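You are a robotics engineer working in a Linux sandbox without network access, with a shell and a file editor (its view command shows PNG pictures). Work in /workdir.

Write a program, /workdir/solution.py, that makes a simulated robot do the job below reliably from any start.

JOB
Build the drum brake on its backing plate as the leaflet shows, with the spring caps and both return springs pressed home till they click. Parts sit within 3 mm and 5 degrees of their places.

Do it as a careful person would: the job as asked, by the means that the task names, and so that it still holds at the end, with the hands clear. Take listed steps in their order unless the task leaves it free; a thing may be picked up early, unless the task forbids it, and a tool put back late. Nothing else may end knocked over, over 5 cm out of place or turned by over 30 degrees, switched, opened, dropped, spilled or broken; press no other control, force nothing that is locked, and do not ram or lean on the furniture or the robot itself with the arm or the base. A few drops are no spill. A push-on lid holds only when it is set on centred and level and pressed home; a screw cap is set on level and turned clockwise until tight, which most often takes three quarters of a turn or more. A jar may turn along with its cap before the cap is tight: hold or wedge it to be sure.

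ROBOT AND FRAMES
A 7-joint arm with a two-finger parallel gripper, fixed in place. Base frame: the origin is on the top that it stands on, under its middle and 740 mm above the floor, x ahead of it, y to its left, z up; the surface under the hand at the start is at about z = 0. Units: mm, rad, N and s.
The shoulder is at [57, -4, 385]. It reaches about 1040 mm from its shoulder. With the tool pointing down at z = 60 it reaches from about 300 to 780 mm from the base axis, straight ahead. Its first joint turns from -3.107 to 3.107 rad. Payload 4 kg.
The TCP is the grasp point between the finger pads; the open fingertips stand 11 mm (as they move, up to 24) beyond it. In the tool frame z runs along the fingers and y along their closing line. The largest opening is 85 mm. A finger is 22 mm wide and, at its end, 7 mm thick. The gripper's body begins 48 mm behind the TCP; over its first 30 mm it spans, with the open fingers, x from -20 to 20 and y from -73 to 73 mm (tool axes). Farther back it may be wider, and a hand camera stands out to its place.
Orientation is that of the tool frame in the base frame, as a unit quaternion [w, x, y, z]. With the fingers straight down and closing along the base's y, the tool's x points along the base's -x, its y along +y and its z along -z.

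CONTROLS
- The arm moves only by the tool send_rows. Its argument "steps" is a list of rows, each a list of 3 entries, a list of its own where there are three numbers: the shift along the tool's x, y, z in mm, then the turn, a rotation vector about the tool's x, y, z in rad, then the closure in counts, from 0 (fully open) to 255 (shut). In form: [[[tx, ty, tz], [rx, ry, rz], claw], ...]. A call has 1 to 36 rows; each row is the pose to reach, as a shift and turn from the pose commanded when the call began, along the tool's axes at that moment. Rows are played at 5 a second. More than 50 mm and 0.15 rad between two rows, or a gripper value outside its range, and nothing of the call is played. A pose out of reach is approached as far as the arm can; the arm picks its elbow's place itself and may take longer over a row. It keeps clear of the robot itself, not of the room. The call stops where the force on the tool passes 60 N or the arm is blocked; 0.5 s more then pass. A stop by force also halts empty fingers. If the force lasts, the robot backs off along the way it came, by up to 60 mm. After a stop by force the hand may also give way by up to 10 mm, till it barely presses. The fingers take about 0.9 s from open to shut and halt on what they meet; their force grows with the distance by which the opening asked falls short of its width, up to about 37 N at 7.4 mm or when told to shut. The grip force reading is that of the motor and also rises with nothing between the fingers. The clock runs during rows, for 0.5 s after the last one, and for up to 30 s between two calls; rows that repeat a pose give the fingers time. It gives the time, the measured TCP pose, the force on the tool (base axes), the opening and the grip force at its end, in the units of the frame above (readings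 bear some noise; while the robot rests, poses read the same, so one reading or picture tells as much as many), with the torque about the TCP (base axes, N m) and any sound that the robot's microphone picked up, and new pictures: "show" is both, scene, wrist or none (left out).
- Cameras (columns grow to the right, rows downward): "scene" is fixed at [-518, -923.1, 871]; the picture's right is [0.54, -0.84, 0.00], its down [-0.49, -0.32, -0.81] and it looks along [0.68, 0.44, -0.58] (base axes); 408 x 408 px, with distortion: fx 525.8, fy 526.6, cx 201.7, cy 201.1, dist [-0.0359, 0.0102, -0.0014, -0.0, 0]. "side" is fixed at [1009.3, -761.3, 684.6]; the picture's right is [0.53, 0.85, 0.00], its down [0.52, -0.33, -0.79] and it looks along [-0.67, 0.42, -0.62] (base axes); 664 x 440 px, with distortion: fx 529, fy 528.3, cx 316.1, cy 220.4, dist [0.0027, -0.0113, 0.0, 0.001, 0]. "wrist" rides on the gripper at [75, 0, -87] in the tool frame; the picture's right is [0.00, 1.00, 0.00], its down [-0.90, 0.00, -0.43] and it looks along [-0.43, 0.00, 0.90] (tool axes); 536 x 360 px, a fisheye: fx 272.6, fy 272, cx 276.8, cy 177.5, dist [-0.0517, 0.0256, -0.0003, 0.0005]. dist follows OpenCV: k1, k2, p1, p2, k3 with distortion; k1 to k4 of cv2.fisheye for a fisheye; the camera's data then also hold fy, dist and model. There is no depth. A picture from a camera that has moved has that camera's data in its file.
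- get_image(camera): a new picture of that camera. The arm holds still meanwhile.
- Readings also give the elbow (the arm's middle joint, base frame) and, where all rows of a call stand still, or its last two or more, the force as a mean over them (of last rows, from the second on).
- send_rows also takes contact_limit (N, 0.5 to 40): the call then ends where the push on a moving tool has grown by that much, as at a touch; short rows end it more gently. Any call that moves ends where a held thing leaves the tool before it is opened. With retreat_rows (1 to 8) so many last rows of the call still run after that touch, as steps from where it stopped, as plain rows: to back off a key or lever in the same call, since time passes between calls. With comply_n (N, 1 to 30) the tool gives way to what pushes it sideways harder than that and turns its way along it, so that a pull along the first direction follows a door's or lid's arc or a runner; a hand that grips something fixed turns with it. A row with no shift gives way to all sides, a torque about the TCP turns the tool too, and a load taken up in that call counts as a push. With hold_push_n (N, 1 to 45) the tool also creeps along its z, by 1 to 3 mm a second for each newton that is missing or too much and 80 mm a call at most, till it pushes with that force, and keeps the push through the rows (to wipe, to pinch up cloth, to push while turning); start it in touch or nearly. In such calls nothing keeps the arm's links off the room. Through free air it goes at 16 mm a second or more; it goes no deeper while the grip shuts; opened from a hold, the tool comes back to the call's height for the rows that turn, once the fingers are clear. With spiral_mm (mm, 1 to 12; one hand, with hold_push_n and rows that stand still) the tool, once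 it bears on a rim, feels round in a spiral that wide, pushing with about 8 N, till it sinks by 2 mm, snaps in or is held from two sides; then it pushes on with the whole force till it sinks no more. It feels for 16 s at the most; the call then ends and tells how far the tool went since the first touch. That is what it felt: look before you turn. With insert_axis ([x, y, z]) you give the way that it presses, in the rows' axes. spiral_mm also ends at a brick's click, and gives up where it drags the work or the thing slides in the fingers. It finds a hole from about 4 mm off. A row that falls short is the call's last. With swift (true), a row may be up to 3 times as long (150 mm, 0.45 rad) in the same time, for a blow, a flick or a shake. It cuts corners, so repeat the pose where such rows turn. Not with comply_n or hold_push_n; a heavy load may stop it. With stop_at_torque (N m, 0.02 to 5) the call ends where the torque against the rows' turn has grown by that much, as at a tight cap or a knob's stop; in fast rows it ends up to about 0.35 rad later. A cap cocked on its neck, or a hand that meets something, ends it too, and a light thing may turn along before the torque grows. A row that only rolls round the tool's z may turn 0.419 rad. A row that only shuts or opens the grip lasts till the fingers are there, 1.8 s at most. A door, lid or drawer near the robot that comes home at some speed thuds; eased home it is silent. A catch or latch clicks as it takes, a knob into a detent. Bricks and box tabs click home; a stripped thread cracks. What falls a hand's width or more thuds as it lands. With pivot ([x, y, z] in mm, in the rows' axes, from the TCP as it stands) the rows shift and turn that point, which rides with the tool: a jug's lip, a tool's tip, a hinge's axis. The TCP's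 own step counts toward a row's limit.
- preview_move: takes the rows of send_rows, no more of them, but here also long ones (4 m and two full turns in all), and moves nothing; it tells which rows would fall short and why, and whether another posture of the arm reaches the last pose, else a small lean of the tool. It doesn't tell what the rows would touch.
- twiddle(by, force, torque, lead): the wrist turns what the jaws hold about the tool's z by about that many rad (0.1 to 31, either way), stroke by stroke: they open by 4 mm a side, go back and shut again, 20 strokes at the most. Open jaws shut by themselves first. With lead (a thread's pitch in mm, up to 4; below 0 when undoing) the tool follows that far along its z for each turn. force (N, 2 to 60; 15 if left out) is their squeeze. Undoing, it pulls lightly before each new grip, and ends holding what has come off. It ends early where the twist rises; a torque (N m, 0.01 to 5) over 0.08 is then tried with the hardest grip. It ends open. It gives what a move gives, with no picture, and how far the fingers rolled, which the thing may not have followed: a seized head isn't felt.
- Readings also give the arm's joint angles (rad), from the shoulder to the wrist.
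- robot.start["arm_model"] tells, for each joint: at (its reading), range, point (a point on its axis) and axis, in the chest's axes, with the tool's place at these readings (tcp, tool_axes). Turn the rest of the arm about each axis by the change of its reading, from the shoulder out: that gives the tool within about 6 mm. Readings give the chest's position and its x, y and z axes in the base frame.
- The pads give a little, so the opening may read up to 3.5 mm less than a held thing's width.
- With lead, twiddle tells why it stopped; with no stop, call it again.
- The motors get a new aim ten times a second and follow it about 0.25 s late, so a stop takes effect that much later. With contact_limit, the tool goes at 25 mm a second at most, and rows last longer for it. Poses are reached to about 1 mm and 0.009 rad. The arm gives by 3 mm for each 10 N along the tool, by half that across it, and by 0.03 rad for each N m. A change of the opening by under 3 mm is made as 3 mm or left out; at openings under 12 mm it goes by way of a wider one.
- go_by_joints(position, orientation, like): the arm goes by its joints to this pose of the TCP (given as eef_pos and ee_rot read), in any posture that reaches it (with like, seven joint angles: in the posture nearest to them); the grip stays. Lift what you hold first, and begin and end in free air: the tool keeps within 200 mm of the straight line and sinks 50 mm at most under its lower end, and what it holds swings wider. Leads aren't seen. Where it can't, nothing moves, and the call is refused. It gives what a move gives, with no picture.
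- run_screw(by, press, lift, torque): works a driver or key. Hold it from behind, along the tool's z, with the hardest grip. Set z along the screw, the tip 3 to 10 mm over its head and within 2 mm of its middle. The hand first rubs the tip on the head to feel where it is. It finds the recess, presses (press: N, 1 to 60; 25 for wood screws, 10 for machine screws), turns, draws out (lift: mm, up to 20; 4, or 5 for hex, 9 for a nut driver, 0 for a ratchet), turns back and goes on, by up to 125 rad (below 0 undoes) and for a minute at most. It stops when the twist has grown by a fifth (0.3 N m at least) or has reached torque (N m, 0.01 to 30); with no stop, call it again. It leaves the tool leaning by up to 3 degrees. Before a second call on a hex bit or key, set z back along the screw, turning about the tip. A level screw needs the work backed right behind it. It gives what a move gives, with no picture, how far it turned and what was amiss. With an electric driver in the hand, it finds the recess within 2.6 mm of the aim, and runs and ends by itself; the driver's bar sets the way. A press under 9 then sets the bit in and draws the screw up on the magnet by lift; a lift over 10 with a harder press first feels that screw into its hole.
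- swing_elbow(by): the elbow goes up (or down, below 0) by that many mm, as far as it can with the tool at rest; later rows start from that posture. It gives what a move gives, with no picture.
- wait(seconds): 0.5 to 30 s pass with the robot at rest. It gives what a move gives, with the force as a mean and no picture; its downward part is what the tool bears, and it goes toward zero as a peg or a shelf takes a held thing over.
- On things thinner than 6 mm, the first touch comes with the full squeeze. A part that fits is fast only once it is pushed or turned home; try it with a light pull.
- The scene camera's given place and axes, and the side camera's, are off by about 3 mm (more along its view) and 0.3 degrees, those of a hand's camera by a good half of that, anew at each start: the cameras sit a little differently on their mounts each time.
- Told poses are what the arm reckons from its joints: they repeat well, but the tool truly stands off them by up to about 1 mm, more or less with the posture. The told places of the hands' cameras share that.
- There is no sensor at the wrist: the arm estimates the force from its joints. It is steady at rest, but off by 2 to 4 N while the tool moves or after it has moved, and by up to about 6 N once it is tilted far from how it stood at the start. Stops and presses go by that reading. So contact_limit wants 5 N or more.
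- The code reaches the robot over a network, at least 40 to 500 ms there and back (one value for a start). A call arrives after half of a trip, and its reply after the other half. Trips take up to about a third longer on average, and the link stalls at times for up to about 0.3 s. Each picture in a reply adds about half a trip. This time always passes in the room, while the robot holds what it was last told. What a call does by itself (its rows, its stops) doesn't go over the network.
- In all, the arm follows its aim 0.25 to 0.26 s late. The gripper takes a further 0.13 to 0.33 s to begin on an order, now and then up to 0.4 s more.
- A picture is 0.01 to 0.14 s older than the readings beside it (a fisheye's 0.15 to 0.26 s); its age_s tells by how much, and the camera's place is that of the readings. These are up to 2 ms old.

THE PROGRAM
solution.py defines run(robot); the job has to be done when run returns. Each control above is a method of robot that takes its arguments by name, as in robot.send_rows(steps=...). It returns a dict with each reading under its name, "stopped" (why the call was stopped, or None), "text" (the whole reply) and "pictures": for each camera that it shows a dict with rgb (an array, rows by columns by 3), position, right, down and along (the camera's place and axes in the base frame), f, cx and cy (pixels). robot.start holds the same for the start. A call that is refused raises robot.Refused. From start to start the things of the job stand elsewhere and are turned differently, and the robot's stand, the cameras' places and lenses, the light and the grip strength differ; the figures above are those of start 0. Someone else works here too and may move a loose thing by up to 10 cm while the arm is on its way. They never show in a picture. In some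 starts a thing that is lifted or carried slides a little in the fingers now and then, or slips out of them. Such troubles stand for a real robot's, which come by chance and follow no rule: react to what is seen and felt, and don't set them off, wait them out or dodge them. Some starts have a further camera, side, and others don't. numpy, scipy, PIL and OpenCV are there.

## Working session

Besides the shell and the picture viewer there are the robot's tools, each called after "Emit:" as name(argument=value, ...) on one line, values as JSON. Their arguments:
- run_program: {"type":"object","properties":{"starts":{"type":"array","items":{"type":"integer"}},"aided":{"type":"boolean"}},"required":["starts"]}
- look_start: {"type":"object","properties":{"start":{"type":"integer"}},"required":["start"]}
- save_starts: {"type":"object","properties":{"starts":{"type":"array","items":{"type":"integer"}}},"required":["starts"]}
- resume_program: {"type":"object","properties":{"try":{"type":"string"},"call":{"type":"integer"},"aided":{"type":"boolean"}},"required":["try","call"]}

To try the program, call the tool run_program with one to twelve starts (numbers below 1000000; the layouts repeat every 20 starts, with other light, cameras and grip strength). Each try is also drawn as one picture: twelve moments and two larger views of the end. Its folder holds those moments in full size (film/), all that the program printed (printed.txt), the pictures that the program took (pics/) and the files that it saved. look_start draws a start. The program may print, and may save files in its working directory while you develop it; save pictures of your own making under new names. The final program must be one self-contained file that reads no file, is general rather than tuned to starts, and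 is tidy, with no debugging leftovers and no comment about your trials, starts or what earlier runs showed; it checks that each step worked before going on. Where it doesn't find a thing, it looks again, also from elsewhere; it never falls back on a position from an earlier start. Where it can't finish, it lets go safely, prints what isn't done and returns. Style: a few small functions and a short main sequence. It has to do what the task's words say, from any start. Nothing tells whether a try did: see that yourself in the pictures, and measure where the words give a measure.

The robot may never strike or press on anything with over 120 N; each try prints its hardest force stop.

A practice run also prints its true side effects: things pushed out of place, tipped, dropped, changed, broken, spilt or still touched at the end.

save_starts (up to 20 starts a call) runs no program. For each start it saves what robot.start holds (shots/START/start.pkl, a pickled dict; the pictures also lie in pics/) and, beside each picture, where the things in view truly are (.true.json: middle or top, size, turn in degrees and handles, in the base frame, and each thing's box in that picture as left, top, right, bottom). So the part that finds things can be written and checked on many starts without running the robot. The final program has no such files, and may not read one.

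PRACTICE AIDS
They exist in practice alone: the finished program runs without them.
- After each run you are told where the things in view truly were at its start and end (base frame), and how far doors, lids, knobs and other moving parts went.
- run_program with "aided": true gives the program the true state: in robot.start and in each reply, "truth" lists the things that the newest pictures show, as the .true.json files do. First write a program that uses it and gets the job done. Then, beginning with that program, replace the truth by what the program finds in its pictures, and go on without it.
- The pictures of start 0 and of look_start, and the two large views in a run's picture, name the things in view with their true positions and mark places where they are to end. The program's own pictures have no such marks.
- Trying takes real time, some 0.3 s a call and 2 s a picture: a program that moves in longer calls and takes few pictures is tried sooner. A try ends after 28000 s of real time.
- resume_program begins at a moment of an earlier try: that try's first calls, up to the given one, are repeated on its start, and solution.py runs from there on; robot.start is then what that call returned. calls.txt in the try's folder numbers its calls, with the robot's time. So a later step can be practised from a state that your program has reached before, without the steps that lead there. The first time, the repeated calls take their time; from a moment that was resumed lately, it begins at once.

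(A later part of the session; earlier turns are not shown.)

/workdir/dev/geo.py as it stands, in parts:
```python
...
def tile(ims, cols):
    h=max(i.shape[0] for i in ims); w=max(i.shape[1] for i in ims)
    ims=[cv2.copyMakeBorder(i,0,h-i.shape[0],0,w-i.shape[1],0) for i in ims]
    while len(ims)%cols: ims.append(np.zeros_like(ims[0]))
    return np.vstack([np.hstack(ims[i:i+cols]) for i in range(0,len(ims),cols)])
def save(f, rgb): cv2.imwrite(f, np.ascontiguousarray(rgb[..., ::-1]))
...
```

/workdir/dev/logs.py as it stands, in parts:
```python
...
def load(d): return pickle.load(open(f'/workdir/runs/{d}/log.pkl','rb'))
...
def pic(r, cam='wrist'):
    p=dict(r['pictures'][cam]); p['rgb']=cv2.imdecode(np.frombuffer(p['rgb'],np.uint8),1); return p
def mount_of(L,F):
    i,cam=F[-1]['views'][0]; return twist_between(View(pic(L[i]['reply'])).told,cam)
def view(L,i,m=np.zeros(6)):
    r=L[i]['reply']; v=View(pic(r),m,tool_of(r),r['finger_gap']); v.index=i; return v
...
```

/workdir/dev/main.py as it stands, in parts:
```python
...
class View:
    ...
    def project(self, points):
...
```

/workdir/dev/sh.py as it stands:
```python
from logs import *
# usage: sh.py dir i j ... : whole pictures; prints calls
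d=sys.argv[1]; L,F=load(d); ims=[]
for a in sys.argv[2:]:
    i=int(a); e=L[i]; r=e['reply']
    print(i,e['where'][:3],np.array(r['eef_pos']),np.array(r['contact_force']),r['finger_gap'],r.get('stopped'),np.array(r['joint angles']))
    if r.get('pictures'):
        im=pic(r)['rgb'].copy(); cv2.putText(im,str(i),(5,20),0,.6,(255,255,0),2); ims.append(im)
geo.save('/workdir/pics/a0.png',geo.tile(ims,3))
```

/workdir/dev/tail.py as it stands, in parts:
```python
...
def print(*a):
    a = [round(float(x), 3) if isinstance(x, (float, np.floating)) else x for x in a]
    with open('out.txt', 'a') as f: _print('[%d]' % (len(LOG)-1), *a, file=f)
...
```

Emit:
run_program(starts=[26,27], aided=true)

```text
start 26: the program ran to its end; ended at 1782 s after 471 calls; force stops 0; side effects: none; picture: runs/013_start26/film.png
truly, at the start (base frame, mm): brake cam middle [675.0, -260.0, 30.0], turned 0.0 degrees; leading brakeshoe middle [179.0, -352.0, 27.0], turned 0.0 degrees; anchor pin middle [650.0, -320.0, 26.0], turned 0.0 degrees; steady spring middle [90.0, -260.0, 20.0], turned 0.0 degrees; trailing brakeshoe middle [560.0, -353.0, 27.0], turned 0.0 degrees; anchor pin middle [702.0, -320.0, 26.0], turned 0.0 degrees; steady spring middle [38.0, -260.0, 20.0], turned 0.0 degrees; spring cap middle [90.0, -317.0, 17.0], turned 0.0 degrees; return spring middle [65.0, -422.0, 25.0], turned 90.0 degrees; spring cap middle [38.0, -317.0, 17.0], turned 0.0 degrees; return spring middle [675.0, -422.0, 25.0], turned 90.0 degrees; backing plate middle [370.0, -345.0, 47.0], turned 0.0 degrees; brake board middle [370.0, -355.0, 12.0], turned 0.0 degrees; brake leaflet middle [409.0, -92.0, 133.0], turned 2.0 degrees
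truly, at the end (base frame, mm): brake cam middle [-64.0, -365.0, 18.0], turned 110.0 degrees; leading brakeshoe middle [179.0, -352.0, 27.0], turned 0.0 degrees; anchor pin middle [650.0, -320.0, 26.0], turned 0.0 degrees; steady spring middle [90.0, -260.0, 20.0], turned 0.0 degrees; trailing brakeshoe middle [560.0, -353.0, 27.0], turned 0.0 degrees; anchor pin middle [702.0, -320.0, 26.0], turned 0.0 degrees; steady spring middle [38.0, -260.0, 20.0], turned 0.0 degrees; spring cap middle [90.0, -317.0, 17.0], turned 0.0 degrees; return spring middle [65.0, -422.0, 25.0], turned 90.0 degrees; spring cap middle [38.0, -317.0, 17.0], turned 0.0 degrees; return spring middle [675.0, -422.0, 25.0], turned 90.0 degrees

start 27: the program ran to its end; ended at 2408 s after 781 calls; force stops 0; side effects: none; picture: runs/013_start27/film.png
truly, at the start (base frame, mm): brake cam middle [675.0, -260.0, 30.0], turned 0.0 degrees; leading brakeshoe middle [179.0, -352.0, 27.0], turned 0.0 degrees; anchor pin middle [650.0, -320.0, 26.0], turned 0.0 degrees; steady spring middle [90.0, -260.0, 20.0], turned 0.0 degrees; trailing brakeshoe middle [560.0, -353.0, 27.0], turned 0.0 degrees; anchor pin middle [702.0, -320.0, 26.0], turned 0.0 degrees; steady spring middle [38.0, -260.0, 20.0], turned 0.0 degrees; spring cap middle [90.0, -317.0, 17.0], turned 0.0 degrees; return spring middle [65.0, -422.0, 25.0], turned 90.0 degrees; spring cap middle [38.0, -317.0, 17.0], turned 0.0 degrees; return spring middle [675.0, -422.0, 25.0], turned 90.0 degrees; backing plate middle [370.0, -345.0, 47.0], turned 0.0 degrees; brake board middle [370.0, -355.0, 12.0], turned 0.0 degrees
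truly, at the end (base frame, mm): brake cam middle [370.0, -267.0, 53.0], turned -179.0 degrees; leading brakeshoe middle [317.0, -343.0, 51.0], turned 0.0 degrees; anchor pin middle [352.0, -422.0, 50.0], turned 15.0 degrees; steady spring middle [444.0, -346.0, 61.0], turned 19.0 degrees; trailing brakeshoe middle [423.0, -343.0, 51.0], turned 0.0 degrees; anchor pin middle [388.0, -421.0, 50.0], turned 123.0 degrees; steady spring middle [295.0, -345.0, 61.0], turned 7.0 degrees; spring cap middle [456.0, -343.0, 63.0], turned 91.0 degrees; return spring middle [65.0, -422.0, 25.0], turned 90.0 degrees; spring cap middle [295.0, -345.0, 74.0], turned 1.0 degrees; return spring middle [675.0, -422.0, 25.0], turned 90.0 degrees; backing plate middle [370.0, -345.0, 47.0], turned 0.0 degrees; brake board middle [370.0, -355.0, 12.0], turned 0.0 degrees; brake leaflet middle [351.0, -57.0, 133.0], turned -9.0 degrees
```

```bash
cd /workdir; for s in 26 27; do grep -v -e seen -e found -e ' at ' -e press runs/013_start$s/out.txt | cut -c1-170 | head -90; done
```

```text
[3] plate [ 370.7  -342.71    0.  ] -0.003 0.728
[9] mount [ 2.29 -0.92  1.09  2.55 -0.47 -1.63] [ 369.75 -345.1     0.  ] 0.001 0.869
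[9] == brake cam
[19]   gap 12.1
[24] DROP brake cam 0.186
[24] brake cam: it slipped out of the fingers; looking again
[30]   sighted [([639.0, -281.0, 6.0], 0.68), ([497.0, -226.0, 42.0], 0.28), ([635.0, -257.0, -18.0], 0.24), ([608.0, -301.0, 42.0], 0.19), ([669.0, -274.0, -18.0], 0.19)
[36]   examined [ 639.22 -281.46    6.  ] [ 640.26 -287.41   10.  ] 0.698 90.0 [ 640.74 -290.59   -1.51] -1.246 0.693
[40]   gap 12.1
[46]   touch [ 0.29  0.97 -0.  ] -0.4
[56]   sighted [([-64.0, -372.0, 6.0], 0.42), ([-42.0, -378.0, 42.0], 0.37), ([494.0, -226.0, 42.0], 0.21), ([518.0, -219.0, 30.0], 0.17), ([654.0, -316.0, 6.0], 0.17)]
[62]   examined [ -64.24 -371.84    6.  ] [ -72.99 -368.32   -6.  ] 0.51 90.0 [ -64.49 -362.84  -14.55] 0.299 0.698
[65] brake cam: the fingers did not get round it; looking again
[72]   sighted [([-124.0, -400.0, 6.0], 0.37), ([-93.0, -403.0, 42.0], 0.29), ([506.0, -226.0, 42.0], 0.21), ([701.0, -322.0, 18.0], 0.18), ([483.0, -210.0, 18.0], 0.17)]
[78]   examined [-124.22 -400.37    6.  ] [-136.28 -397.41   -6.  ] 0.48 90.0 [-126.75 -393.72  -12.63] 0.33 0.762
[82]   gap 36.9
[88]   touch [-0.27 -0.53  0.2 ] 0.8
[98]   sighted [([-75.0, -372.0, -6.0], 0.51), ([-49.0, -378.0, 30.0], 0.45), ([228.0, -217.0, 42.0], 0.17), ([698.0, -320.0, 18.0], 0.17), ([501.0, -217.0, 30.0], 0.17)]
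[104]   examined [ -74.74 -371.85   -6.  ] [ -74.22 -370.85   -6.  ] 0.542 90.0 [ -64.92 -365.3   -14.6 ] 0.418 0.575
[108]   gap 12.1
[113]   touch [ 0.19 -0.27  0.26] -1.3
[123]   sighted [([501.0, -226.0, 42.0], 0.27), ([213.0, -202.0, -6.0], 0.19), ([225.0, -228.0, 30.0], 0.19), ([498.0, -196.0, 42.0], 0.19), ([654.0, -317.0, 6.0], 0.18)]
[129]   examined [ 501.19 -226.03   42.  ] [ 501.49 -190.02   42.  ] 0.39 180.0 [ 495.87 -191.77   41.99] -3.093 0.407
[135]   examined [ 213.17 -202.19   -6.  ] [ 215.34 -191.12  -18.  ] 0.379 104.0 [ 213.16 -202.45   -8.82] 3.12 0.373
[141]   examined [ 225.19 -227.68   30.  ] [ 216.1  -191.44  -18.  ] 0.367 180.0 [ 215.93 -190.91   -9.61] -3.097 0.404
[147]   sighted [([497.0, -226.0, 42.0], 0.22), ([654.0, -316.0, 6.0], 0.18), ([257.0, -219.0, 30.0], 0.17), ([699.0, -323.0, 18.0], 0.17), ([503.0, -199.0, 6.0], 0.17)]
[153]   examined [ 496.69 -226.03   42.  ] [ 528.   -185.59   -6.  ] 0.328 104.0 [ 533.05 -173.23  -14.47] 0.354 0.405
[159]   examined [ 654.23 -315.95    6.  ] [ 702.07 -321.31   14.  ] 0.457 180.0 [ 649.85 -319.19   -8.07] -1.379 0.494
[162] brake cam: it is no longer where it lay; looking again
[169]   sighted [([498.0, -226.0, 42.0], 0.21), ([230.0, -229.0, 42.0], 0.19), ([654.0, -316.0, 6.0], 0.17), ([506.0, -199.0, 6.0], 0.17), ([701.0, -322.0, 18.0], 0.16)]
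[175]   examined [ 498.19 -226.03   42.  ] [ 499.55 -187.98   42.  ] 0.375 180.0 [ 498.95 -191.48   48.15] 0.234 0.445
[181]   examined [ 229.69 -229.18   42.  ] [ 216.67 -192.69  -14.  ] 0.378 180.0 [ 215.56 -191.53   -7.91] -3.103 0.394
[187]   examined [ 654.23 -315.95    6.  ] [ 702.39 -319.21    6.  ] 0.464 180.0 [ 705.12 -319.63    2.24] -2.714 0.515
[189] brake cam: it is no longer where it lay; looking again
[196]   sighted [([503.0, -226.0, 42.0], 0.23), ([654.0, -317.0, 6.0], 0.17), ([257.0, -205.0, 30.0], 0.17), ([699.0, -322.0, 18.0], 0.16), ([225.0, -228.0, 30.0], 0.16)]
[202]   examined [ 502.69 -226.03   42.  ] [ 501.19 -188.9    42.  ] 0.369 0.0 [ 497.25 -187.37   42.33] -2.413 0.421
[208]   examined [ 654.23 -317.45    6.  ] [ 696.83 -323.92   14.  ] 0.425 180.0 [ 649.37 -319.92   -7.38] 2.033 0.49
[214]   examined [ 256.67 -205.17   30.  ] [ 294.34 -187.23  -18.  ] 0.304 180.0 [ 295.19 -187.51   -9.17] 0.043 0.422
[220]   sighted [([507.0, -226.0, 42.0], 0.18), ([257.0, -219.0, 30.0], 0.18), ([699.0, -322.0, 18.0], 0.17), ([654.0, -317.0, 6.0], 0.17), ([506.0, -199.0, 6.0], 0.16)]
[226]   examined [ 507.19 -226.03   42.  ] [ 525.   -185.98   -6.  ] 0.345 180.0 [ 529.68 -176.44  -13.38] 0.045 0.398
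[232]   examined [ 256.68 -218.67   30.  ] [ 216.39 -191.14  -14.  ] 0.365 180.0 [ 216.45 -189.41  -11.5 ] -3.096 0.402
[238]   examined [ 699.24 -321.92   18.  ] [ 702.18 -319.16   10.  ] 0.476 180.0 [ 701.85 -319.4    -7.67] -1.517 0.483
[240] brake cam: it is no longer where it lay; looking again
[247]   sighted [([258.0, -220.0, 30.0], 0.18), ([513.0, -217.0, 30.0], 0.18), ([705.0, -317.0, 6.0], 0.18), ([654.0, -316.0, 6.0], 0.16), ([-130.0, -495.0, 30.0], 0.15)]
[253]   examined [ 258.18 -220.16   30.  ] [ 217.   -194.71  -10.  ] 0.322 180.0 [ 215.57 -188.86  -13.9 ] 0.042 0.378
[259]   examined [ 513.18 -217.03   30.  ] [ 502.   -186.41   42.  ] 0.352 104.0 [ 500.93 -185.66   45.85] -1.572 0.443
[265]   examined [ 705.23 -317.42    6.  ] [ 701.23 -317.87   10.  ] 0.462 180.0 [ 700.16 -319.69   -9.21] -2.288 0.474
[271]   sighted [([498.0, -217.0, 30.0], 0.21), ([227.0, -229.0, 42.0], 0.19), ([654.0, -316.0, 6.0], 0.19), ([519.0, -226.0, 42.0], 0.18), ([705.0, -317.0, 6.0], 0.17)]
[277]   examined [ 498.18 -217.03   30.  ] [ 527.26 -178.91  -18.  ] 0.355 180.0 [ 530.09 -174.99  -17.24] 0.043 0.453
[279] brake cam: it is no longer where it lay; looking again
[286]   sighted [([707.0, -316.0, 6.0], 0.19), ([497.0, -226.0, 42.0], 0.18), ([654.0, -316.0, 6.0], 0.18), ([522.0, -280.0, 6.0], 0.16), ([518.0, -210.0, 18.0], 0.16)]
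[292]   examined [ 706.73 -315.92    6.  ] [ 702.07 -320.56   10.  ] 0.472 180.0 [ 699.94 -319.62   -9.32] 2.225 0.477
[298]   examined [ 496.69 -226.03   42.  ] [ 498.05 -187.98   42.  ] 0.342 180.0 [ 494.9  -189.08   44.17] 2.834 0.463
[304]   examined [ 654.23 -315.95    6.  ] [ 703.61 -318.33    6.  ] 0.472 180.0 [ 704.69 -319.63    2.27] -2.84 0.5
[310]   sighted [([506.0, -226.0, 42.0], 0.2), ([504.0, -199.0, 6.0], 0.18), ([699.0, -323.0, 18.0], 0.17), ([654.0, -316.0, 6.0], 0.16), ([477.0, -219.0, 30.0], 0.16)]
[316]   examined [ 505.69 -226.03   42.  ] [ 523.95 -181.19  -14.  ] 0.348 104.0 [ 521.02 -171.82  -19.86] 0.413 0.427
[318] brake cam: it is no longer where it lay; looking again
[325]   sighted [([524.0, -210.0, 42.0], 0.63), ([474.0, -204.0, 42.0], 0.58), ([321.0, -201.0, 18.0], 0.48), ([299.0, -196.0, 18.0], 0.42), ([612.0, -203.0, 42.0], 0.41)
[331]   examined [ 523.68 -209.52   42.  ] [ 494.4  -164.41   -2.  ] 0.411 180.0 [ 480.07 -160.     -9.4 ] -3.065 0.419
[337]   examined [ 474.17 -203.55   42.  ] [ 498.07 -158.68  -18.  ] 0.437 104.0 [ 496.11 -154.46  -13.26] -1.474 0.42
[343]   examined [ 321.17 -200.63   18.  ] [ 314.23 -176.1   -14.  ] 0.412 180.0 [ 308.07 -174.67   -9.14] -3.052 0.453
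[349]   sighted [([524.0, -210.0, 42.0], 0.63), ([474.0, -204.0, 42.0], 0.58), ([321.0, -201.0, 18.0], 0.48), ([612.0, -203.0, 42.0], 0.42), ([299.0, -196.0, 18.0], 0.42)
[355]   examined [ 523.68 -209.52   42.  ] [ 500.31 -165.42   -6.  ] 0.437 180.0 [ 506.4  -158.56   -7.32] 0.096 0.394
[361]   examined [ 474.17 -203.55   42.  ] [ 498.65 -160.06  -14.  ] 0.446 104.0 [ 497.62 -155.04  -11.82] -1.491 0.388
[367]   examined [ 321.17 -200.63   18.  ] [ 315.45 -177.83  -10.  ] 0.474 180.0 [ 322.69 -170.92  -14.96] 0.092 0.48
[369] brake cam: it is no longer where it lay; looking again
[376]   sighted [([525.0, -204.0, 42.0], 0.62), ([390.0, -201.0, 30.0], 0.55), ([474.0, -199.0, 42.0], 0.54), ([368.0, -213.0, 42.0], 0.51), ([329.0, -204.0, 30.0], 0.5)]
[382]   examined [ 525.17 -203.52   42.  ] [ 493.51 -164.94    2.  ] 0.278 180.0 [ 483.6  -153.99   -5.99] 3.132 0.394
[388]   examined [ 390.17 -200.59   30.  ] [ 363.01 -161.88  -18.  ] 0.334 180.0 [ 356.49 -159.4    -8.84] -3.085 0.344
[394]   examined [ 474.17 -199.05   42.  ] [ 496.9  -151.42  -18.  ] 0.444 90.0 [ 497.99 -148.91  -17.95] -3.137 0.45
[400]   sighted [([524.0, -205.0, 42.0], 0.62), ([390.0, -201.0, 30.0], 0.54), ([474.0, -199.0, 42.0], 0.52), ([368.0, -213.0, 42.0], 0.5), ([329.0, -204.0, 30.0], 0.49)]
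[406]   examined [ 523.67 -205.02   42.  ] [ 495.01 -166.36    6.  ] 0.354 104.0 [ 489.68 -157.86    3.54] -1.492 0.416
[412]   examined [ 390.17 -200.59   30.  ] [ 349.69 -168.28   14.  ] 0.338 104.0 [ 346.72 -171.35   19.21] 3.069 0.344
[418]   examined [ 474.17 -199.05   42.  ] [ 496.9  -151.42  -18.  ] 0.457 180.0 [ 503.25 -146.19  -18.8 ] 0.058 0.394
[424]   sighted [([8.0, -547.0, 42.0], 0.69), ([734.0, -548.0, 42.0], 0.66), ([699.0, -325.0, 18.0], 0.66), ([647.0, -323.0, 18.0], 0.65), ([245.0, -561.0, -18.0], 0.65)]
[430]   examined [   7.86 -547.3    42.  ] [  41.41 -574.37    6.  ] 0.434 0.0 [  30.48 -568.81    2.19] -1.549 0.333
[436]   examined [ 733.86 -548.41   42.  ] [ 733.2  -549.31   42.  ] 0.659 0.0 [ 733.86 -548.41   42.  ] 1.401 0.0
[442]   examined [ 699.24 -324.92   18.  ] [ 700.87 -321.24   14.  ] 0.645 180.0 [ 700.92 -320.65   -6.26] -0.336 0.477
[448]   sighted [([707.0, -317.0, 6.0], 0.62), ([654.0, -317.0, 6.0], 0.62), ([-120.0, -451.0, 42.0], 0.59), ([524.0, -280.0, 6.0], 0.54), ([525.0, -198.0, 42.0], 0.49)]
[454]   examined [ 706.73 -317.42    6.  ] [ 702.4  -319.96   14.  ] 0.604 180.0 [ 704.24 -319.02   -1.55] -1.377 0.473
[460]   examined [ 654.23 -317.45    6.  ] [ 701.18 -321.59   14.  ] 0.618 180.0 [ 648.99 -319.9    -7.59] -1.07 0.479
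[466]   examined [-119.69 -451.37   42.  ] [-114.89 -448.51   42.  ] 0.127 104.0 [-121.78 -455.83   42.02] -0.017 0.063
[469] calls 470 real 2176.121 cpu 480.833
[3] plate [ 368.33 -345.68   -0.  ] -0.002 0.867
[9] mount [-0.42 -0.42 -1.75 -2.29 -1.53 -0.23] [ 368.86 -345.45   -0.  ] 0.001 0.861
[9] == brake cam
[19]   gap 11.8
[24] DROP brake cam 0.469
[24] brake cam: it slipped out of the fingers; looking again
[30]   sighted [([505.0, -325.0, -6.0], 0.63), ([484.0, -348.0, 42.0], 0.41), ([520.0, -349.0, 42.0], 0.39), ([694.0, -477.0, 42.0], 0.2), ([715.0, -486.0, -18.0], 0.19)]
[36]   examined [ 504.85 -325.38   -6.  ] [ 505.41 -328.01   -2.  ] 0.701 104.0 [ 504.64 -329.8    -6.1 ] 1.447 0.74
[39] brake cam: the fingers did not get round it; looking again
[46]   sighted [([505.0, -325.0, -6.0], 0.62), ([484.0, -348.0, 42.0], 0.42), ([520.0, -348.0, 42.0], 0.39), ([694.0, -477.0, 42.0], 0.2), ([713.0, -487.0, -18.0], 0.18)]
[52]   examined [ 504.85 -325.38   -6.  ] [ 505.41 -328.01   -2.  ] 0.707 104.0 [ 504.36 -330.03   -6.2 ] 1.458 0.803
[56]   gap 37.7
[62]   touch [-0.3   0.02 -0.2 ] 1.7
[72]   sighted [([-82.0, -374.0, -18.0], 0.48), ([-37.0, -381.0, 42.0], 0.46), ([-56.0, -368.0, -6.0], 0.42), ([694.0, -477.0, 42.0], 0.19), ([512.0, -219.0, 42.0], 0.18)
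[78]   examined [ -81.63 -373.69  -18.  ] [ -64.44 -365.35  -14.  ] 0.581 104.0 [ -66.24 -364.64  -19.79] 0.354 0.825
[82]   gap 25.9
[87]   touch [ 0.19 -0.32  0.01] -0.3
[97]   sighted [([-76.0, -362.0, -6.0], 0.26), ([-52.0, -369.0, 18.0], 0.23), ([713.0, -487.0, -18.0], 0.19), ([694.0, -477.0, 42.0], 0.19), ([704.0, -318.0, 6.0], 0.18)]
[103]   examined [ -75.64 -361.69   -6.  ] [ -65.54 -365.02   10.  ] 0.606 0.0 [ -65.58 -365.35   -0.59] 0.319 0.764
[107]   gap 11.8
[111]   plate [ 0.08 -0.16 -0.   -0.   -0.   -0.  ] 0.775
[113]   touch [ 0.38 -0.02  0.3 ] 1.4
[116]   placed [ 0.05  0.65  0.    0.    0.   -0.01] 0.863
[116] == leading shoe
[127]   gap 39.2
[132] DROP leading shoe 0.487
[132] leading shoe: it slipped out of the fingers; looking again
[138]   sighted [([298.0, -345.0, 16.0], 0.44), ([278.0, -371.0, 52.0], 0.26), ([298.0, -319.0, -9.0], 0.2), ([212.0, -221.0, 15.0], 0.14), ([181.0, -260.0, 39.0], 0.12)]
[142]   examined [ 297.86 -344.99   15.5 ] [ 296.8  -347.47   19.5 ] 0.44 0.0 [ 299.25 -348.13   29.33] 0.015 0.744
[146]   gap 39.6
[150]   in hand [-1.7   0.11  0.25  0.01  0.04  0.01] 0.827
[150]   plate [ 0.16  0.23  0.    0.    0.   -0.  ] 0.505
[152]   touch [-0.5   0.35  0.54] -2.7
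[155]   placed [-0.06 -0.07 -0.    0.    0.   -0.  ] 0.841
[155] == trailing shoe
[166]   gap 39.2
[170]    HEARD thud
[171] DROP trailing shoe 0.177
[171] trailing shoe: it slipped out of the fingers; looking again
[177]   sighted [([473.0, -360.0, 15.0], 0.63), ([485.0, -379.0, 28.0], 0.29), ([581.0, -256.0, -9.0], 0.22)]
[181]   examined [ 473.36 -359.9    15.5 ] [ 476.92 -360.67   23.5 ] 0.718 0.0 [ 472.82 -360.21   13.42] 0.061 0.902
[185]   gap 39.2
[189]   in hand [0.3  0.08 1.14 0.01 0.   0.  ] 0.871
[189]   plate [ 0.2  -0.18  0.   -0.    0.   -0.  ] 0.544
[191]   touch [ 0.38 -0.26  0.67] -2.5
[194]   placed [ 0.6  -0.46  0.    0.   -0.    0.  ] 0.903
[194] == anchor pin
[205]   gap 18.9
[210] DROP anchor pin 0.094
[210] anchor pin: it slipped out of the fingers; looking again
[216]   sighted [([623.0, -316.0, 9.0], 0.76), ([704.0, -318.0, 9.0], 0.22), ([650.0, -307.0, -15.0], 0.21), ([472.0, -220.0, 45.0], 0.2), ([719.0, -486.0, -14.0], 0.17)]
[222]   examined [ 623.34 -316.32    9.5 ] [ 622.34 -317.32   13.5 ] 0.801 0.0 [ 622.49 -319.42   11.92] 0.077 0.861
[226]   gap 18.9
[230]   plate [ 0.08 -0.62  0.    0.    0.    0.  ] 0.744
[232]   touch [-0.32 -0.99 -0.5 ] 3.4
[235]   placed [ 0.31 -0.41  0.    0.   -0.    0.  ] 0.692
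[235] == anchor pin
[246]   gap 18.9
[251] DROP anchor pin 0.265
[251] anchor pin: it slipped out of the fingers; looking again
[257]   sighted [([613.0, -466.0, -2.0], 0.41), ([718.0, -486.0, -14.0], 0.18), ([470.0, -222.0, 45.0], 0.16), ([698.0, -475.0, 46.0], 0.16), ([584.0, -460.0, 34.0], 0.15
[263]   examined [ 612.92 -466.32   -2.5 ] [ 610.42 -464.32    5.5 ] 0.477 77.0 [ 610.85 -470.67    0.86] -1.638 0.81
[267]   gap 18.9
[273]   touch [ 0.19  0.39 -0.4 ] 1.1
[283]   sighted [([-74.0, -368.0, -14.0], 0.28), ([-53.0, -375.0, 22.0], 0.27), ([470.0, -222.0, 45.0], 0.16), ([370.0, -262.0, 45.0], 0.16), ([515.0, -220.0, 45.0], 0.15
[289]   examined [ -74.13 -367.69  -14.5 ] [ -69.13 -368.69   -6.5 ] 0.427 77.0 [ -65.21 -364.34  -13.56] 0.469 0.543
[293]   gap 18.9
[298]   touch [0.29 0.09 0.63] 0.5
[308]   sighted [([-70.0, -365.0, -2.0], 0.33), ([-47.0, -372.0, 34.0], 0.27), ([718.0, -486.0, -14.0], 0.18), ([370.0, -262.0, 45.0], 0.16), ([698.0, -475.0, 46.0], 0.16
[314]   examined [ -69.63 -364.69   -2.5 ] [ -66.13 -365.69    5.5 ] 0.654 0.0 [ -66.24 -365.56   -0.77] 0.175 0.847
[318]   gap 18.9
[322]   plate [ 0.15 -0.52  0.    0.   -0.   -0.  ] 0.631
[324]   touch [ 0.18  0.09 -0.2 ] 0.7
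[327]   placed [ 0.62 -0.03  0.   -0.   -0.   -0.01] 0.684
[327] == steady spring
[338]   gap 14.8
[342]    HEARD thud
[343] DROP steady spring 0.317
[343] steady spring: it slipped out of the fingers; looking again
[349]   sighted [([118.0, -285.0, 12.0], 0.9), ([118.0, -309.0, 60.0], 0.54), ([89.0, -261.0, 12.0], 0.29), ([148.0, -303.0, 48.0], 0.25), ([94.0, -287.0, 60.0], 0.14)]
[355]   examined [ 117.82 -285.09   12.  ] [ 118.32 -286.09   12.  ] 0.918 90.0 [ 117.28 -284.91    9.07] 0.15 0.75
[359]   gap 14.4
[365]   touch [ 0.42  0.07 -0.2 ] 7.0
[375]   sighted [([-64.0, -366.0, 0.0], 0.93), ([-43.0, -374.0, 36.0], 0.88), ([89.0, -260.0, 12.0], 0.26), ([95.0, -287.0, 60.0], 0.15), ([-16.0, -374.0, 36.0], 0.13)]
[381]   examined [ -63.63 -366.18    0.  ] [ -64.63 -365.68   -0.  ] 0.934 90.0 [ -65.93 -365.56   -0.61] 0.313 0.759
[386]   gap 14.4
[391]   touch [-0.34 -0.05  4.55] -0.3
[401]   sighted [([-68.0, -366.0, 0.0], 0.95), ([-46.0, -374.0, 36.0], 0.94), ([89.0, -260.0, 12.0], 0.37), ([94.0, -287.0, 60.0], 0.24), ([-19.0, -374.0, 36.0], 0.13)]
[407]   examined [ -68.13 -366.19    0.  ] [ -66.13 -365.69   -0.  ] 0.933 0.0 [ -67.15 -366.34    0.41] 0.196 0.905
[411]   gap 14.8
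```

```bash
cd /workdir; grep -v -e seen -e found -e ' at ' -e press -e plate runs/013_start27/out.txt | cut -c1-150 | tail -n +84; sed -n '/^.62/,/^.72/p' runs/013_start26/out.txt | cut -c1-150; cd dev; python sh.py 013_start26 61 64 65 118 120 107; python ev.py 013_start26 | cut -c1-250
```

```text
[411]   gap 14.8
[417]   touch [-0.01 -0.2  -0.1 ] 1.5
[420]   placed [ 0.27  0.11  0.    0.    0.   -0.  ] 0.656
[420] == steady spring
[431]   gap 14.8
[435]    HEARD thud
[436] DROP steady spring 0.479
[436] steady spring: it slipped out of the fingers; looking again
[442]   sighted [([257.0, -269.0, 12.0], 0.84), ([271.0, -288.0, 48.0], 0.45), ([242.0, -288.0, 48.0], 0.4), ([320.0, -333.0, 12.0], 0.12)]
[448]   examined [ 257.31 -268.51   12.  ] [ 257.81 -268.01   12.  ] 0.918 0.0 [ 257.43 -268.41   13.01] 0.146 0.933
[452]   gap 14.4
[458]   touch [ 0.07 -0.69 -0.1 ] 6.8
[461]   placed [-0.28 -0.84 -0.    0.   -0.    0.  ] 0.738
[461] == spring cap
[473]   gap 20.0
[478] DROP spring cap 0.328
[478] spring cap: it slipped out of the fingers; looking again
[484]   sighted [([110.0, -333.0, 15.0], 0.71), ([88.0, -315.0, 3.0], 0.22), ([143.0, -345.0, 51.0], 0.18), ([695.0, -327.0, 27.0], 0.05), ([368.0, -2
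[490]   examined [ 110.35 -333.09   15.  ] [ 110.85 -332.59   11.  ] 0.815 0.0 [ 109.87 -332.86   12.57] -1.058 0.921
[494]   gap 20.0
[500]   touch [ 0.37 -0.31  1.  ] 1.9
[507]   placed [-0.21 -0.05  0.   -0.   -0.    0.01] 0.85
[507] == spring cap
[518]   gap 20.0
[523] DROP spring cap 0.496
[523] spring cap: it slipped out of the fingers; looking again
[529]   sighted [([212.0, -321.0, 15.0], 0.71), ([199.0, -339.0, 63.0], 0.34), ([233.0, -335.0, 51.0], 0.33), ([319.0, -331.0, 27.0], 0.1)]
[535]   examined [ 212.34 -321.04   15.  ] [ 212.84 -320.54   11.  ] 0.818 0.0 [ 213.12 -320.47   12.73] 0.325 0.934
[539]   gap 20.0
[545]   touch [ 0.04 -0.33  5.7 ] 1.7
[546]   spiral [-0.26 -0.83  5.6 ] 0
[557]   placed [-0.36 -2.1   0.    0.   -0.   -0.  ] 0.19
[563]   sighted [([451.0, -345.0, 63.0], 0.52), ([475.0, -324.0, 3.0], 0.31), ([428.0, -333.0, 27.0], 0.23), ([272.0, -324.0, 15.0], 0.11)]
[569]   examined [ 450.86 -344.91   63.  ] [ 451.36 -344.41   63.  ] 0.581 90.0 [ 453.91 -344.17   63.8 ] 0.382 0.67
[574]   gap 19.6
[580]   touch [-0.06  0.23 -3.17] 3.6
[590]   sighted [([-74.0, -369.0, 3.0], 0.8), ([-52.0, -377.0, 39.0], 0.73), ([277.0, -329.0, 27.0], 0.1), ([-19.0, -375.0, 39.0], 0.1)]
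[596]   examined [ -74.13 -369.19    3.  ] [ -75.13 -368.69    3.  ] 0.878 0.0 [ -75.04 -368.65    2.75] -0.17 0.736
[600]   gap 19.6
[606]   touch [-0.06 -0.49  5.6 ] 1.9
[607]   spiral [ 0.74 -0.29  5.5 ] 0
[619]   placed [-2.59 -0.01  0.   -0.    0.    0.  ] 0.19
[625]   sighted [([455.0, -345.0, 63.0], 0.26), ([419.0, -325.0, 3.0], 0.2), ([275.0, -329.0, 27.0], 0.11), ([473.0, -327.0, 3.0], 0.11)]
[631]   examined [ 455.36 -344.91   63.  ] [ 452.85 -342.91   55.  ] 0.348 90.0 [ 455.62 -343.81   58.07] 3.075 0.655
[634] spring cap: the fingers did not get round it; looking again
[641]   sighted [([455.0, -345.0, 63.0], 0.25), ([419.0, -325.0, 3.0], 0.2), ([319.0, -333.0, 27.0], 0.11), ([277.0, -329.0, 27.0], 0.1)]
[647]   examined [ 455.36 -344.91   63.  ] [ 454.36 -344.41   59.  ] 0.348 90.0 [ 455.74 -343.84   57.79] -0.069 0.761
[650] spring cap: the fingers did not get round it; looking again
[657]   sighted [([455.0, -345.0, 63.0], 0.25), ([419.0, -325.0, 3.0], 0.19), ([319.0, -333.0, 27.0], 0.11), ([472.0, -328.0, 3.0], 0.1)]
[663]   examined [ 455.36 -344.91   63.  ] [ 452.85 -342.91   55.  ] 0.356 90.0 [ 455.84 -343.62   57.62] 3.082 0.736
[666] spring cap: the fingers did not get round it; looking again
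[673]   sighted [([455.0, -345.0, 63.0], 0.27), ([419.0, -325.0, 3.0], 0.21), ([473.0, -327.0, 3.0], 0.11), ([277.0, -327.0, 3.0], 0.1)]
[679]   examined [ 455.36 -344.91   63.  ] [ 452.85 -342.91   55.  ] 0.358 90.0 [ 455.81 -343.91   58.2 ] -0.07 0.713
[682] spring cap: the fingers did not get round it; looking again
[689]   sighted [([455.0, -345.0, 63.0], 0.25), ([419.0, -325.0, 3.0], 0.2), ([274.0, -324.0, 15.0], 0.13), ([473.0, -327.0, 3.0], 0.11)]
[695]   examined [ 455.36 -344.91   63.  ] [ 452.85 -342.91   55.  ] 0.36 90.0 [ 455.3  -343.32   57.06] -3.097 0.736
[698] spring cap: the fingers did not get round it; looking again
[705]   sighted [([455.0, -345.0, 63.0], 0.26), ([418.0, -325.0, 3.0], 0.2), ([319.0, -333.0, 27.0], 0.1), ([473.0, -327.0, 3.0], 0.09)]
[711]   examined [ 455.36 -344.91   63.  ] [ 454.36 -344.41   59.  ] 0.355 90.0 [ 455.67 -343.86   58.32] -0.059 0.736
[714] spring cap: the fingers did not get round it; looking again
[721]   sighted [([455.0, -345.0, 63.0], 0.25), ([419.0, -325.0, 3.0], 0.2), ([272.0, -324.0, 15.0], 0.1), ([326.0, -328.0, 15.0], 0.09)]
[727]   examined [ 455.36 -344.91   63.  ] [ 452.85 -342.91   55.  ] 0.348 90.0 [ 455.57 -343.59   57.76] 3.102 0.736
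[730] spring cap: the fingers did not get round it; looking again
[737]   sighted [([454.0, -345.0, 63.0], 0.26), ([418.0, -325.0, 3.0], 0.21), ([319.0, -333.0, 27.0], 0.11), ([473.0, -327.0, 3.0], 0.1)]
[743]   examined [ 453.86 -344.91   63.  ] [ 452.85 -342.91   55.  ] 0.362 90.0 [ 455.66 -343.79   57.73] 3.08 0.727
[746] spring cap: the fingers did not get round it; looking again
[753]   sighted [([455.0, -345.0, 63.0], 0.24), ([419.0, -325.0, 3.0], 0.2), ([328.0, -328.0, 15.0], 0.1), ([473.0, -327.0, 3.0], 0.09)]
[759]   examined [ 455.36 -344.91   63.  ] [ 454.36 -344.41   59.  ] 0.349 90.0 [ 455.88 -343.59   58.17] -0.073 0.716
[762] spring cap: the fingers did not get round it; looking again
[769]   sighted [([455.0, -345.0, 63.0], 0.25), ([419.0, -325.0, 3.0], 0.2), ([473.0, -327.0, 3.0], 0.1), ([272.0, -324.0, 15.0], 0.1)]
[775]   examined [ 455.36 -344.91   63.  ] [ 452.85 -342.91   55.  ] 0.345 90.0 [ 455.32 -343.61   57.56] -3.133 0.793
[778] spring cap: the fingers did not get round it; looking again
[778] Stopped: the spring cap could not be fitted. Not fitted: spring cap, return spring, return spring
[781] calls 782 real 3202.506 cpu 336.893
[62]   examined [ -64.24 -371.84    6.  ] [ -72.99 -368.32   -6.  ] 0.51 90.0 [ -64.49 -362.84  -14.55] 0.299 0.698
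[64]   seen [ -63.69 -363.41  -13.  ] 0.355 0.719 0.925
[65]   at [ -66.2  -361.61  -13.  ] 0.175 0.203
[65] brake cam: the fingers did not get round it; looking again
[72]   sighted [([-124.0, -400.0, 6.0], 0.37), ([-93.0, -403.0, 42.0], 0.29), ([506.0, -226.0, 42.0], 0.21), ([701.0, -322.0, 18.0], 0.18), ([483.0, -
61 ['move:462', 'look:484', 'examine:588'] [ -63.6 -371.3  104.7] [-2.2  0.1 -1.2] 84.3 None [-1.94  0.71 -0.06  2.05  0.09  0.38  0.41]
64 ['move:462', 'look:484', 'approach:620'] [ -46.7 -358.5   72.2] [-1.2  1.3  3.2] 24.5 None [-0.54  1.35  0.83  2.24  0.48  0.05 -2.4 ]
65 ['move:462', 'look:484', 'approach:629'] [ -45.7 -357.4   27.5] [0.4 0.9 3.2] 23.9 None [-0.5   1.51  0.82  2.23  0.42 -0.08 -2.42]
118 ['travel:472', 'survey:567', 'locate:602'] [ 120.2 -354.9  235.6] [-0.3  2.1 -2.1] 19.2 None [-1.62  0.38 -0.28  2.04  0.15  0.74 -0.33]
120 ['travel:472', 'survey:567', 'locate:602'] [ 370.4 -354.8  235.1] [-1.8  0.5 -0.8] 85.2 None [-0.92  0.57 -0.09  1.67  0.06  0.9  -0.77]
107 ['move:462', 'look:484', 'approach:629'] [ -48.1 -358.3   26.8] [-1.5  2.7  2. ] 23.6 None [-0.53  1.49  0.76  2.25 -0.4  -0.13 -1.58]
013_start26
  [22] brake cam in hand [ 0.04  0.76 -0.19] tilt 18 yaw 2.0 at [ 623. -266.  118.] tool [ 675.  -259.8  140.2]->[ 618.1 -261.3  140. ] gap 12.1 ['carry:894', 'place:704'] t=62.6
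  [23] brake cam moved [ 623. -266.  118.]->[ 638. -283.   25.] yaw 2.0->18.0 tilt 90 tool [ 618.3 -261.4  139.7] ['set_fingers:481', 'carry:895'] t=64.3
  [65] brake cam moved [ -71. -366.   13.]->[-134. -396.   13.] yaw 110.0->110.0 tilt 90 tool [ -45.7 -357.4   27.5] ['look:484', 'approach:629'] t=210.5
  [83] brake cam moved [-133. -396.   13.]->[-134. -396.   32.] yaw 110.0->110.0 tilt 90 tool [-134.1 -396.1   52.6] ['pick:649', 'fetch:745'] t=273.4
  [84] brake cam moved [-134. -396.   32.]->[-134. -396.  120.] yaw 110.0->110.0 tilt 90 tool [-134.4 -396.   140.2] ['rise:478', 'pick:650'] t=275.0
  [85] brake cam moved [-134. -396.  120.]->[ -65. -365.  119.] yaw 110.0->91.0 tilt 90 tool [ -65.2 -364.8  139.7] ['carry:659', 'carry:898'] t=276.8
  [86] brake cam moved [ -65. -365.  119.]->[ -71. -368.  119.] yaw 91.0->111.0 tilt 90 tool [ -72.  -368.   139.5] ['carry:659', 'carry:898'] t=278.0
  [87] brake cam moved [ -71. -368.  119.]->[ -72. -368.   23.] yaw 111.0->111.0 tilt 90 tool [ -72.3 -368.1   43.2] ['touch:672', 'set_down:729'] t=281.1
  [88] brake cam moved [ -72. -368.   23.]->[ -72. -369.   13.] yaw 111.0->111.0 tilt 90 tool [ -72.5 -368.7   33.6] ['touch:673', 'set_down:729'] t=284.6
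  [111] brake cam in hand [ 0.09 -0.91  0.6 ] tilt 0 yaw 110.0 at [ -64. -365.  113.] tool [ -48.1 -358.1  140.4]->[ -77.8 -369.7  139.1] gap 12.1 ['carry:659', 'carry:898'] t=359.2
```

View /workdir/pics/a0.png

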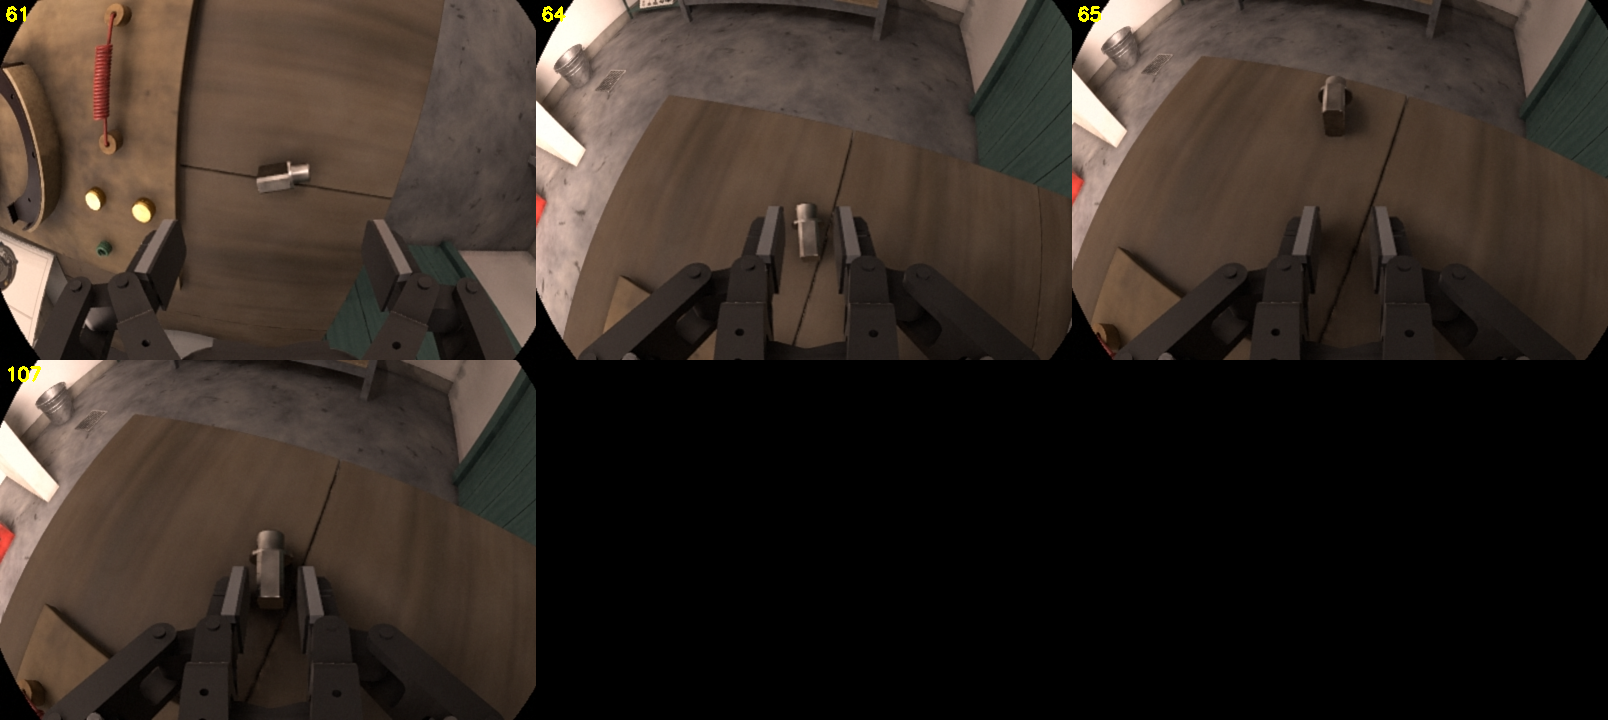

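```bash
cd /workdir/dev; cat > zoom.py <<'E'
from logs import *
# zoom.py dir name half i j ... : crops round the nearest such thing to the tool
d,name,half=sys.argv[1],sys.argv[2],int(sys.argv[3]); L,F=load(d); m=mount_of(L,F); ims=[]
for a in sys.argv[4:]:
    i=int(a)
    while 'wrist' not in (L[i]['reply'].get('pictures') or {}): i-=1
    v=view(L,i,m); t=min((t for t in L[i]['reply']['truth'] if name in t['name']),key=lambda t:np.linalg.norm(t['centre'][:2]-v.tool[:2,3]))
    print(i,t['centre'],t['yaw'],t['tilt']); u=v.project(np.array(t['centre'],float))
    im=cv2.resize(cv2.getRectSubPix(v.picture['rgb'],(2*half,2*half),tuple(map(float,u))),(240,240),interpolation=cv2.INTER_CUBIC); cv2.putText(im,str(i),(3,14),0,.5,(255,255,0)); ims.append(im)
geo.save('/workdir/pics/a0.png',geo.tile(ims,6))
E
python zoom.py 013_start27 cap 32 487 490 532 535 538 557 566 569 593 596 619 628; sed -n '/^.543/,/^.558/p' ../runs/013_start27/out.txt
```

```text
486 [111.0, -332.0, 17.0] 2.0 0
489 [111.0, -332.0, 17.0] 2.0 0
531 [214.0, -320.0, 17.0] 179.0 180
534 [214.0, -320.0, 17.0] 179.0 180
538 [214.0, -320.0, 17.0] 179.0 180
557 [454.0, -345.0, 72.0] 169.0 122
565 [454.0, -345.0, 72.0] 169.0 122
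568 [454.0, -345.0, 72.0] 169.0 122
592 [-74.0, -369.0, 5.0] -173.0 180
595 [-74.0, -369.0, 5.0] -173.0 180
619 [456.0, -343.0, 62.0] 90.0 90
627 [456.0, -343.0, 62.0] 90.0 90
[543]   plate [ 0.8  -0.48  0.    0.   -0.   -0.  ] 0.473
[545]   touch [ 0.04 -0.33  5.7 ] 1.7
[546]   spiral [-0.26 -0.83  5.6 ] 0
[547]   press 9.499 12.0 0
[548]   press 9.099 15.7 0
[549]   press 9.099 19.3 0
[550]   press 9.099 23.0 0
[551]   press 9.099 25.9 0
[552]   press 2.099 15.3 0
[553]   press -0.901 13.0 0
[557]   placed [-0.36 -2.1   0.    0.   -0.   -0.  ] 0.19
[563]   sighted [([451.0, -345.0, 63.0], 0.52), ([475.0, -324.0, 3.0], 0.31), ([428.0, -333.0, 27.0], 0.23), ([272.0, -324.0, 15.0], 0.11)]
[569]   examined [ 450.86 -344.91   63.  ] [ 451.36 -344.41   63.  ] 0.581 90.0 [ 453.91 -344.17   63.8 ] 0.382 0.67
[571]   seen [ 452.57 -344.75   63.8 ] 0.328 0.615 1.465
[572]   seen [ 453.4  -345.19   63.8 ] 0.246 0.615 0.94
[573]   at [ 455.37 -345.24   63.8 ] 0.529 0.462
[574]   gap 19.6
[580]   touch [-0.06  0.23 -3.17] 3.6
[590]   sighted [([-74.0, -369.0, 3.0], 0.8), ([-52.0, -377.0, 39.0], 0.73), ([277.0, -329.0, 27.0], 0.1), ([-19.0, -375.0, 39.0], 0.1)]
[596]   examined [ -74.13 -369.19    3.  ] [ -75.13 -368.69    3.  ] 0.878 0.0 [ -75.04 -368.65    2.75] -0.17 0.736
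[598]   seen [ -75.75 -369.26   -0.  ] 0.003 0.833 1.077
[599]   at [ -75.45 -369.23   -0.  ] 0.981 0.261
[600]   gap 19.6
[604]   plate [ 0.93 -0.36  0.    0.   -0.   -0.01] 0.468
[606]   touch [-0.06 -0.49  5.6 ] 1.9
[607]   spiral [ 0.74 -0.29  5.5 ] 0
[608]   press 9.501 10.9 0
[609]   press 9.401 14.6 0
[610]   press 9.401 17.6 0
[611]   press 9.101 21.5 0
[612]   press 9.001 24.3 0
[613]   press 8.801 28.0 0
[614]   press 0.201 12.0 0
[615]   press -2.599 11.1 0
[619]   placed [-2.59 -0.01  0.   -0.    0.    0.  ] 0.19
[625]   sighted [([455.0, -345.0, 63.0], 0.26), ([419.0, -325.0, 3.0], 0.2), ([275.0, -329.0, 27.0], 0.11), ([473.0, -327.0, 3.0], 0.11)]
[631]   examined [ 455.36 -344.91   63.  ] [ 452.85 -342.91   55.  ] 0.348 90.0 [ 455.62 -343.81   58.07] 3.075 0.655
[633]   seen [ 455.88 -343.36   57.47] -0.061 0.641 0.609
[634]   at [ 455.82 -343.94   57.47] 0.62 5.79
[634] spring cap: the fingers did not get round it; looking again
[641]   sighted [([455.0, -345.0, 63.0], 0.25), ([419.0, -325.0, 3.0], 0.2), ([319.0, -333.0, 27.0], 0.11), ([277.0, -329.0, 27.0], 0.1)]
[647]   examined [ 455.36 -344.91   63.  ] [ 454.36 -344.41   59.  ] 0.348 90.0 [ 455.74 -343.84   57.79] -0.069 0.761
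[649]   seen [ 455.93 -343.56   57.47] 0.089 0.811 0.332
[650]   at [ 455.53 -343.55   57.47] 0.698 14.734
[650] spring cap: the fingers did not get round it; looking again
[657]   sighted [([455.0, -345.0, 63.0], 0.25), ([419.0, -325.0, 3.0], 0.19), ([319.0, -333.0, 27.0], 0.11), ([472.0, -328.0, 3.0], 0.1)]
[663]   examined [ 455.36 -344.91   63.  ] [ 452.85 -342.91   55.  ] 0.356 90.0 [ 455.84 -343.62   57.62] 3.082 0.736
[665]   seen [ 455.7  -342.99   57.47] -0.03 0.718 0.637
[666]   at [ 455.44 -343.89   57.47] 0.6 5.59
[666] spring cap: the fingers did not get round it; looking again
[673]   sighted [([455.0, -345.0, 63.0], 0.27), ([419.0, -325.0, 3.0], 0.21), ([473.0, -327.0, 3.0], 0.11), ([277.0, -327.0, 3.0], 0.1)]
[679]   examined [ 455.36 -344.91   63.  ] [ 452.85 -342.91   55.  ] 0.358 90.0 [ 455.81 -343.91   58.2 ] -0.07 0.713
[681]   seen [ 455.61 -343.4    57.47] -0.083 0.744 0.367
[682]   at [ 455.57 -344.02   57.47] 0.7 5.89
[682] spring cap: the fingers did not get round it; looking again
[689]   sighted [([455.0, -345.0, 63.0], 0.25), ([419.0, -325.0, 3.0], 0.2), ([274.0, -324.0, 15.0], 0.13), ([473.0, -327.0, 3.0], 0.11)]
[695]   examined [ 455.36 -344.91   63.  ] [ 452.85 -342.91   55.  ] 0.36 90.0 [ 455.3  -343.32   57.06] -3.097 0.736
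[697]   seen [ 455.45 -343.42   57.47] 0.054 0.778 0.186
[698]   at [ 455.52 -343.34   57.47] 0.698 14.834
[698] spring cap: the fingers did not get round it; looking again
[705]   sighted [([455.0, -345.0, 63.0], 0.26), ([418.0, -325.0, 3.0], 0.2), ([319.0, -333.0, 27.0], 0.1), ([473.0, -327.0, 3.0], 0.09)]
[711]   examined [ 455.36 -344.91   63.  ] [ 454.36 -344.41   59.  ] 0.355 90.0 [ 455.67 -343.86   58.32] -0.059 0.736
[713]   seen [ 455.68 -343.96   57.47] -0.05 0.821 0.351
[714]   at [ 455.67 -344.05   57.47] 0.72 5.79
[714] spring cap: the fingers did not get round it; looking again
[721]   sighted [([455.0, -345.0, 63.0], 0.25), ([419.0, -325.0, 3.0], 0.2), ([272.0, -324.0, 15.0], 0.1), ([326.0, -328.0, 15.0], 0.09)]
[727]   examined [ 455.36 -344.91   63.  ] [ 452.85 -342.91   55.  ] 0.348 90.0 [ 455.57 -343.59   57.76] 3.102 0.736
[729]   seen [ 455.48 -343.73   57.47] 0.011 0.769 0.184
[730]   at [ 455.56 -344.03   57.47] 0.68 5.79
[730] spring cap: the fingers did not get round it; looking again
[737]   sighted [([454.0, -345.0, 63.0], 0.26), ([418.0, -325.0, 3.0], 0.21), ([319.0, -333.0, 27.0], 0.11), ([473.0, -327.0, 3.0], 0.1)]
[743]   examined [ 453.86 -344.91   63.  ] [ 452.85 -342.91   55.  ] 0.362 90.0 [ 455.66 -343.79   57.73] 3.08 0.727
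[745]   seen [ 455.57 -343.52   57.47] 0.047 0.833 0.24
[746]   at [ 455.67 -343.4    57.47] 0.721 14.934
[746] spring cap: the fingers did not get round it; looking again
[753]   sighted [([455.0, -345.0, 63.0], 0.24), ([419.0, -325.0, 3.0], 0.2), ([328.0, -328.0, 15.0], 0.1), ([473.0, -327.0, 3.0], 0.09)]
[759]   examined [ 455.36 -344.91   63.  ] [ 454.36 -344.41   59.  ] 0.349 90.0 [ 455.88 -343.59   58.17] -0.073 0.716
[761]   seen [ 455.73 -343.44   57.47] -0.043 0.641 0.099
[762]   at [ 455.7  -343.88   57.47] 0.7 5.59
[762] spring cap: the fingers did not get round it; looking again
[769]   sighted [([455.0, -345.0, 63.0], 0.25), ([419.0, -325.0, 3.0], 0.2), ([473.0, -327.0, 3.0], 0.1), ([272.0, -324.0, 15.0], 0.1)]
[775]   examined [ 455.36 -344.91   63.  ] [ 452.85 -342.91   55.  ] 0.345 90.0 [ 455.32 -343.61   57.56] -3.133 0.793
[777]   seen [ 456.06 -343.06   57.47] -0.026 0.872 0.829
[778]   at [ 455.41 -344.13   57.47] 0.74 5.69
[778] spring cap: the fingers did not get round it; looking again
[778] Stopped: the spring cap could not be fitted. Not fitted: spring cap, return spring, return spring
[781] calls 782 real 3202.506 cpu 336.893
```

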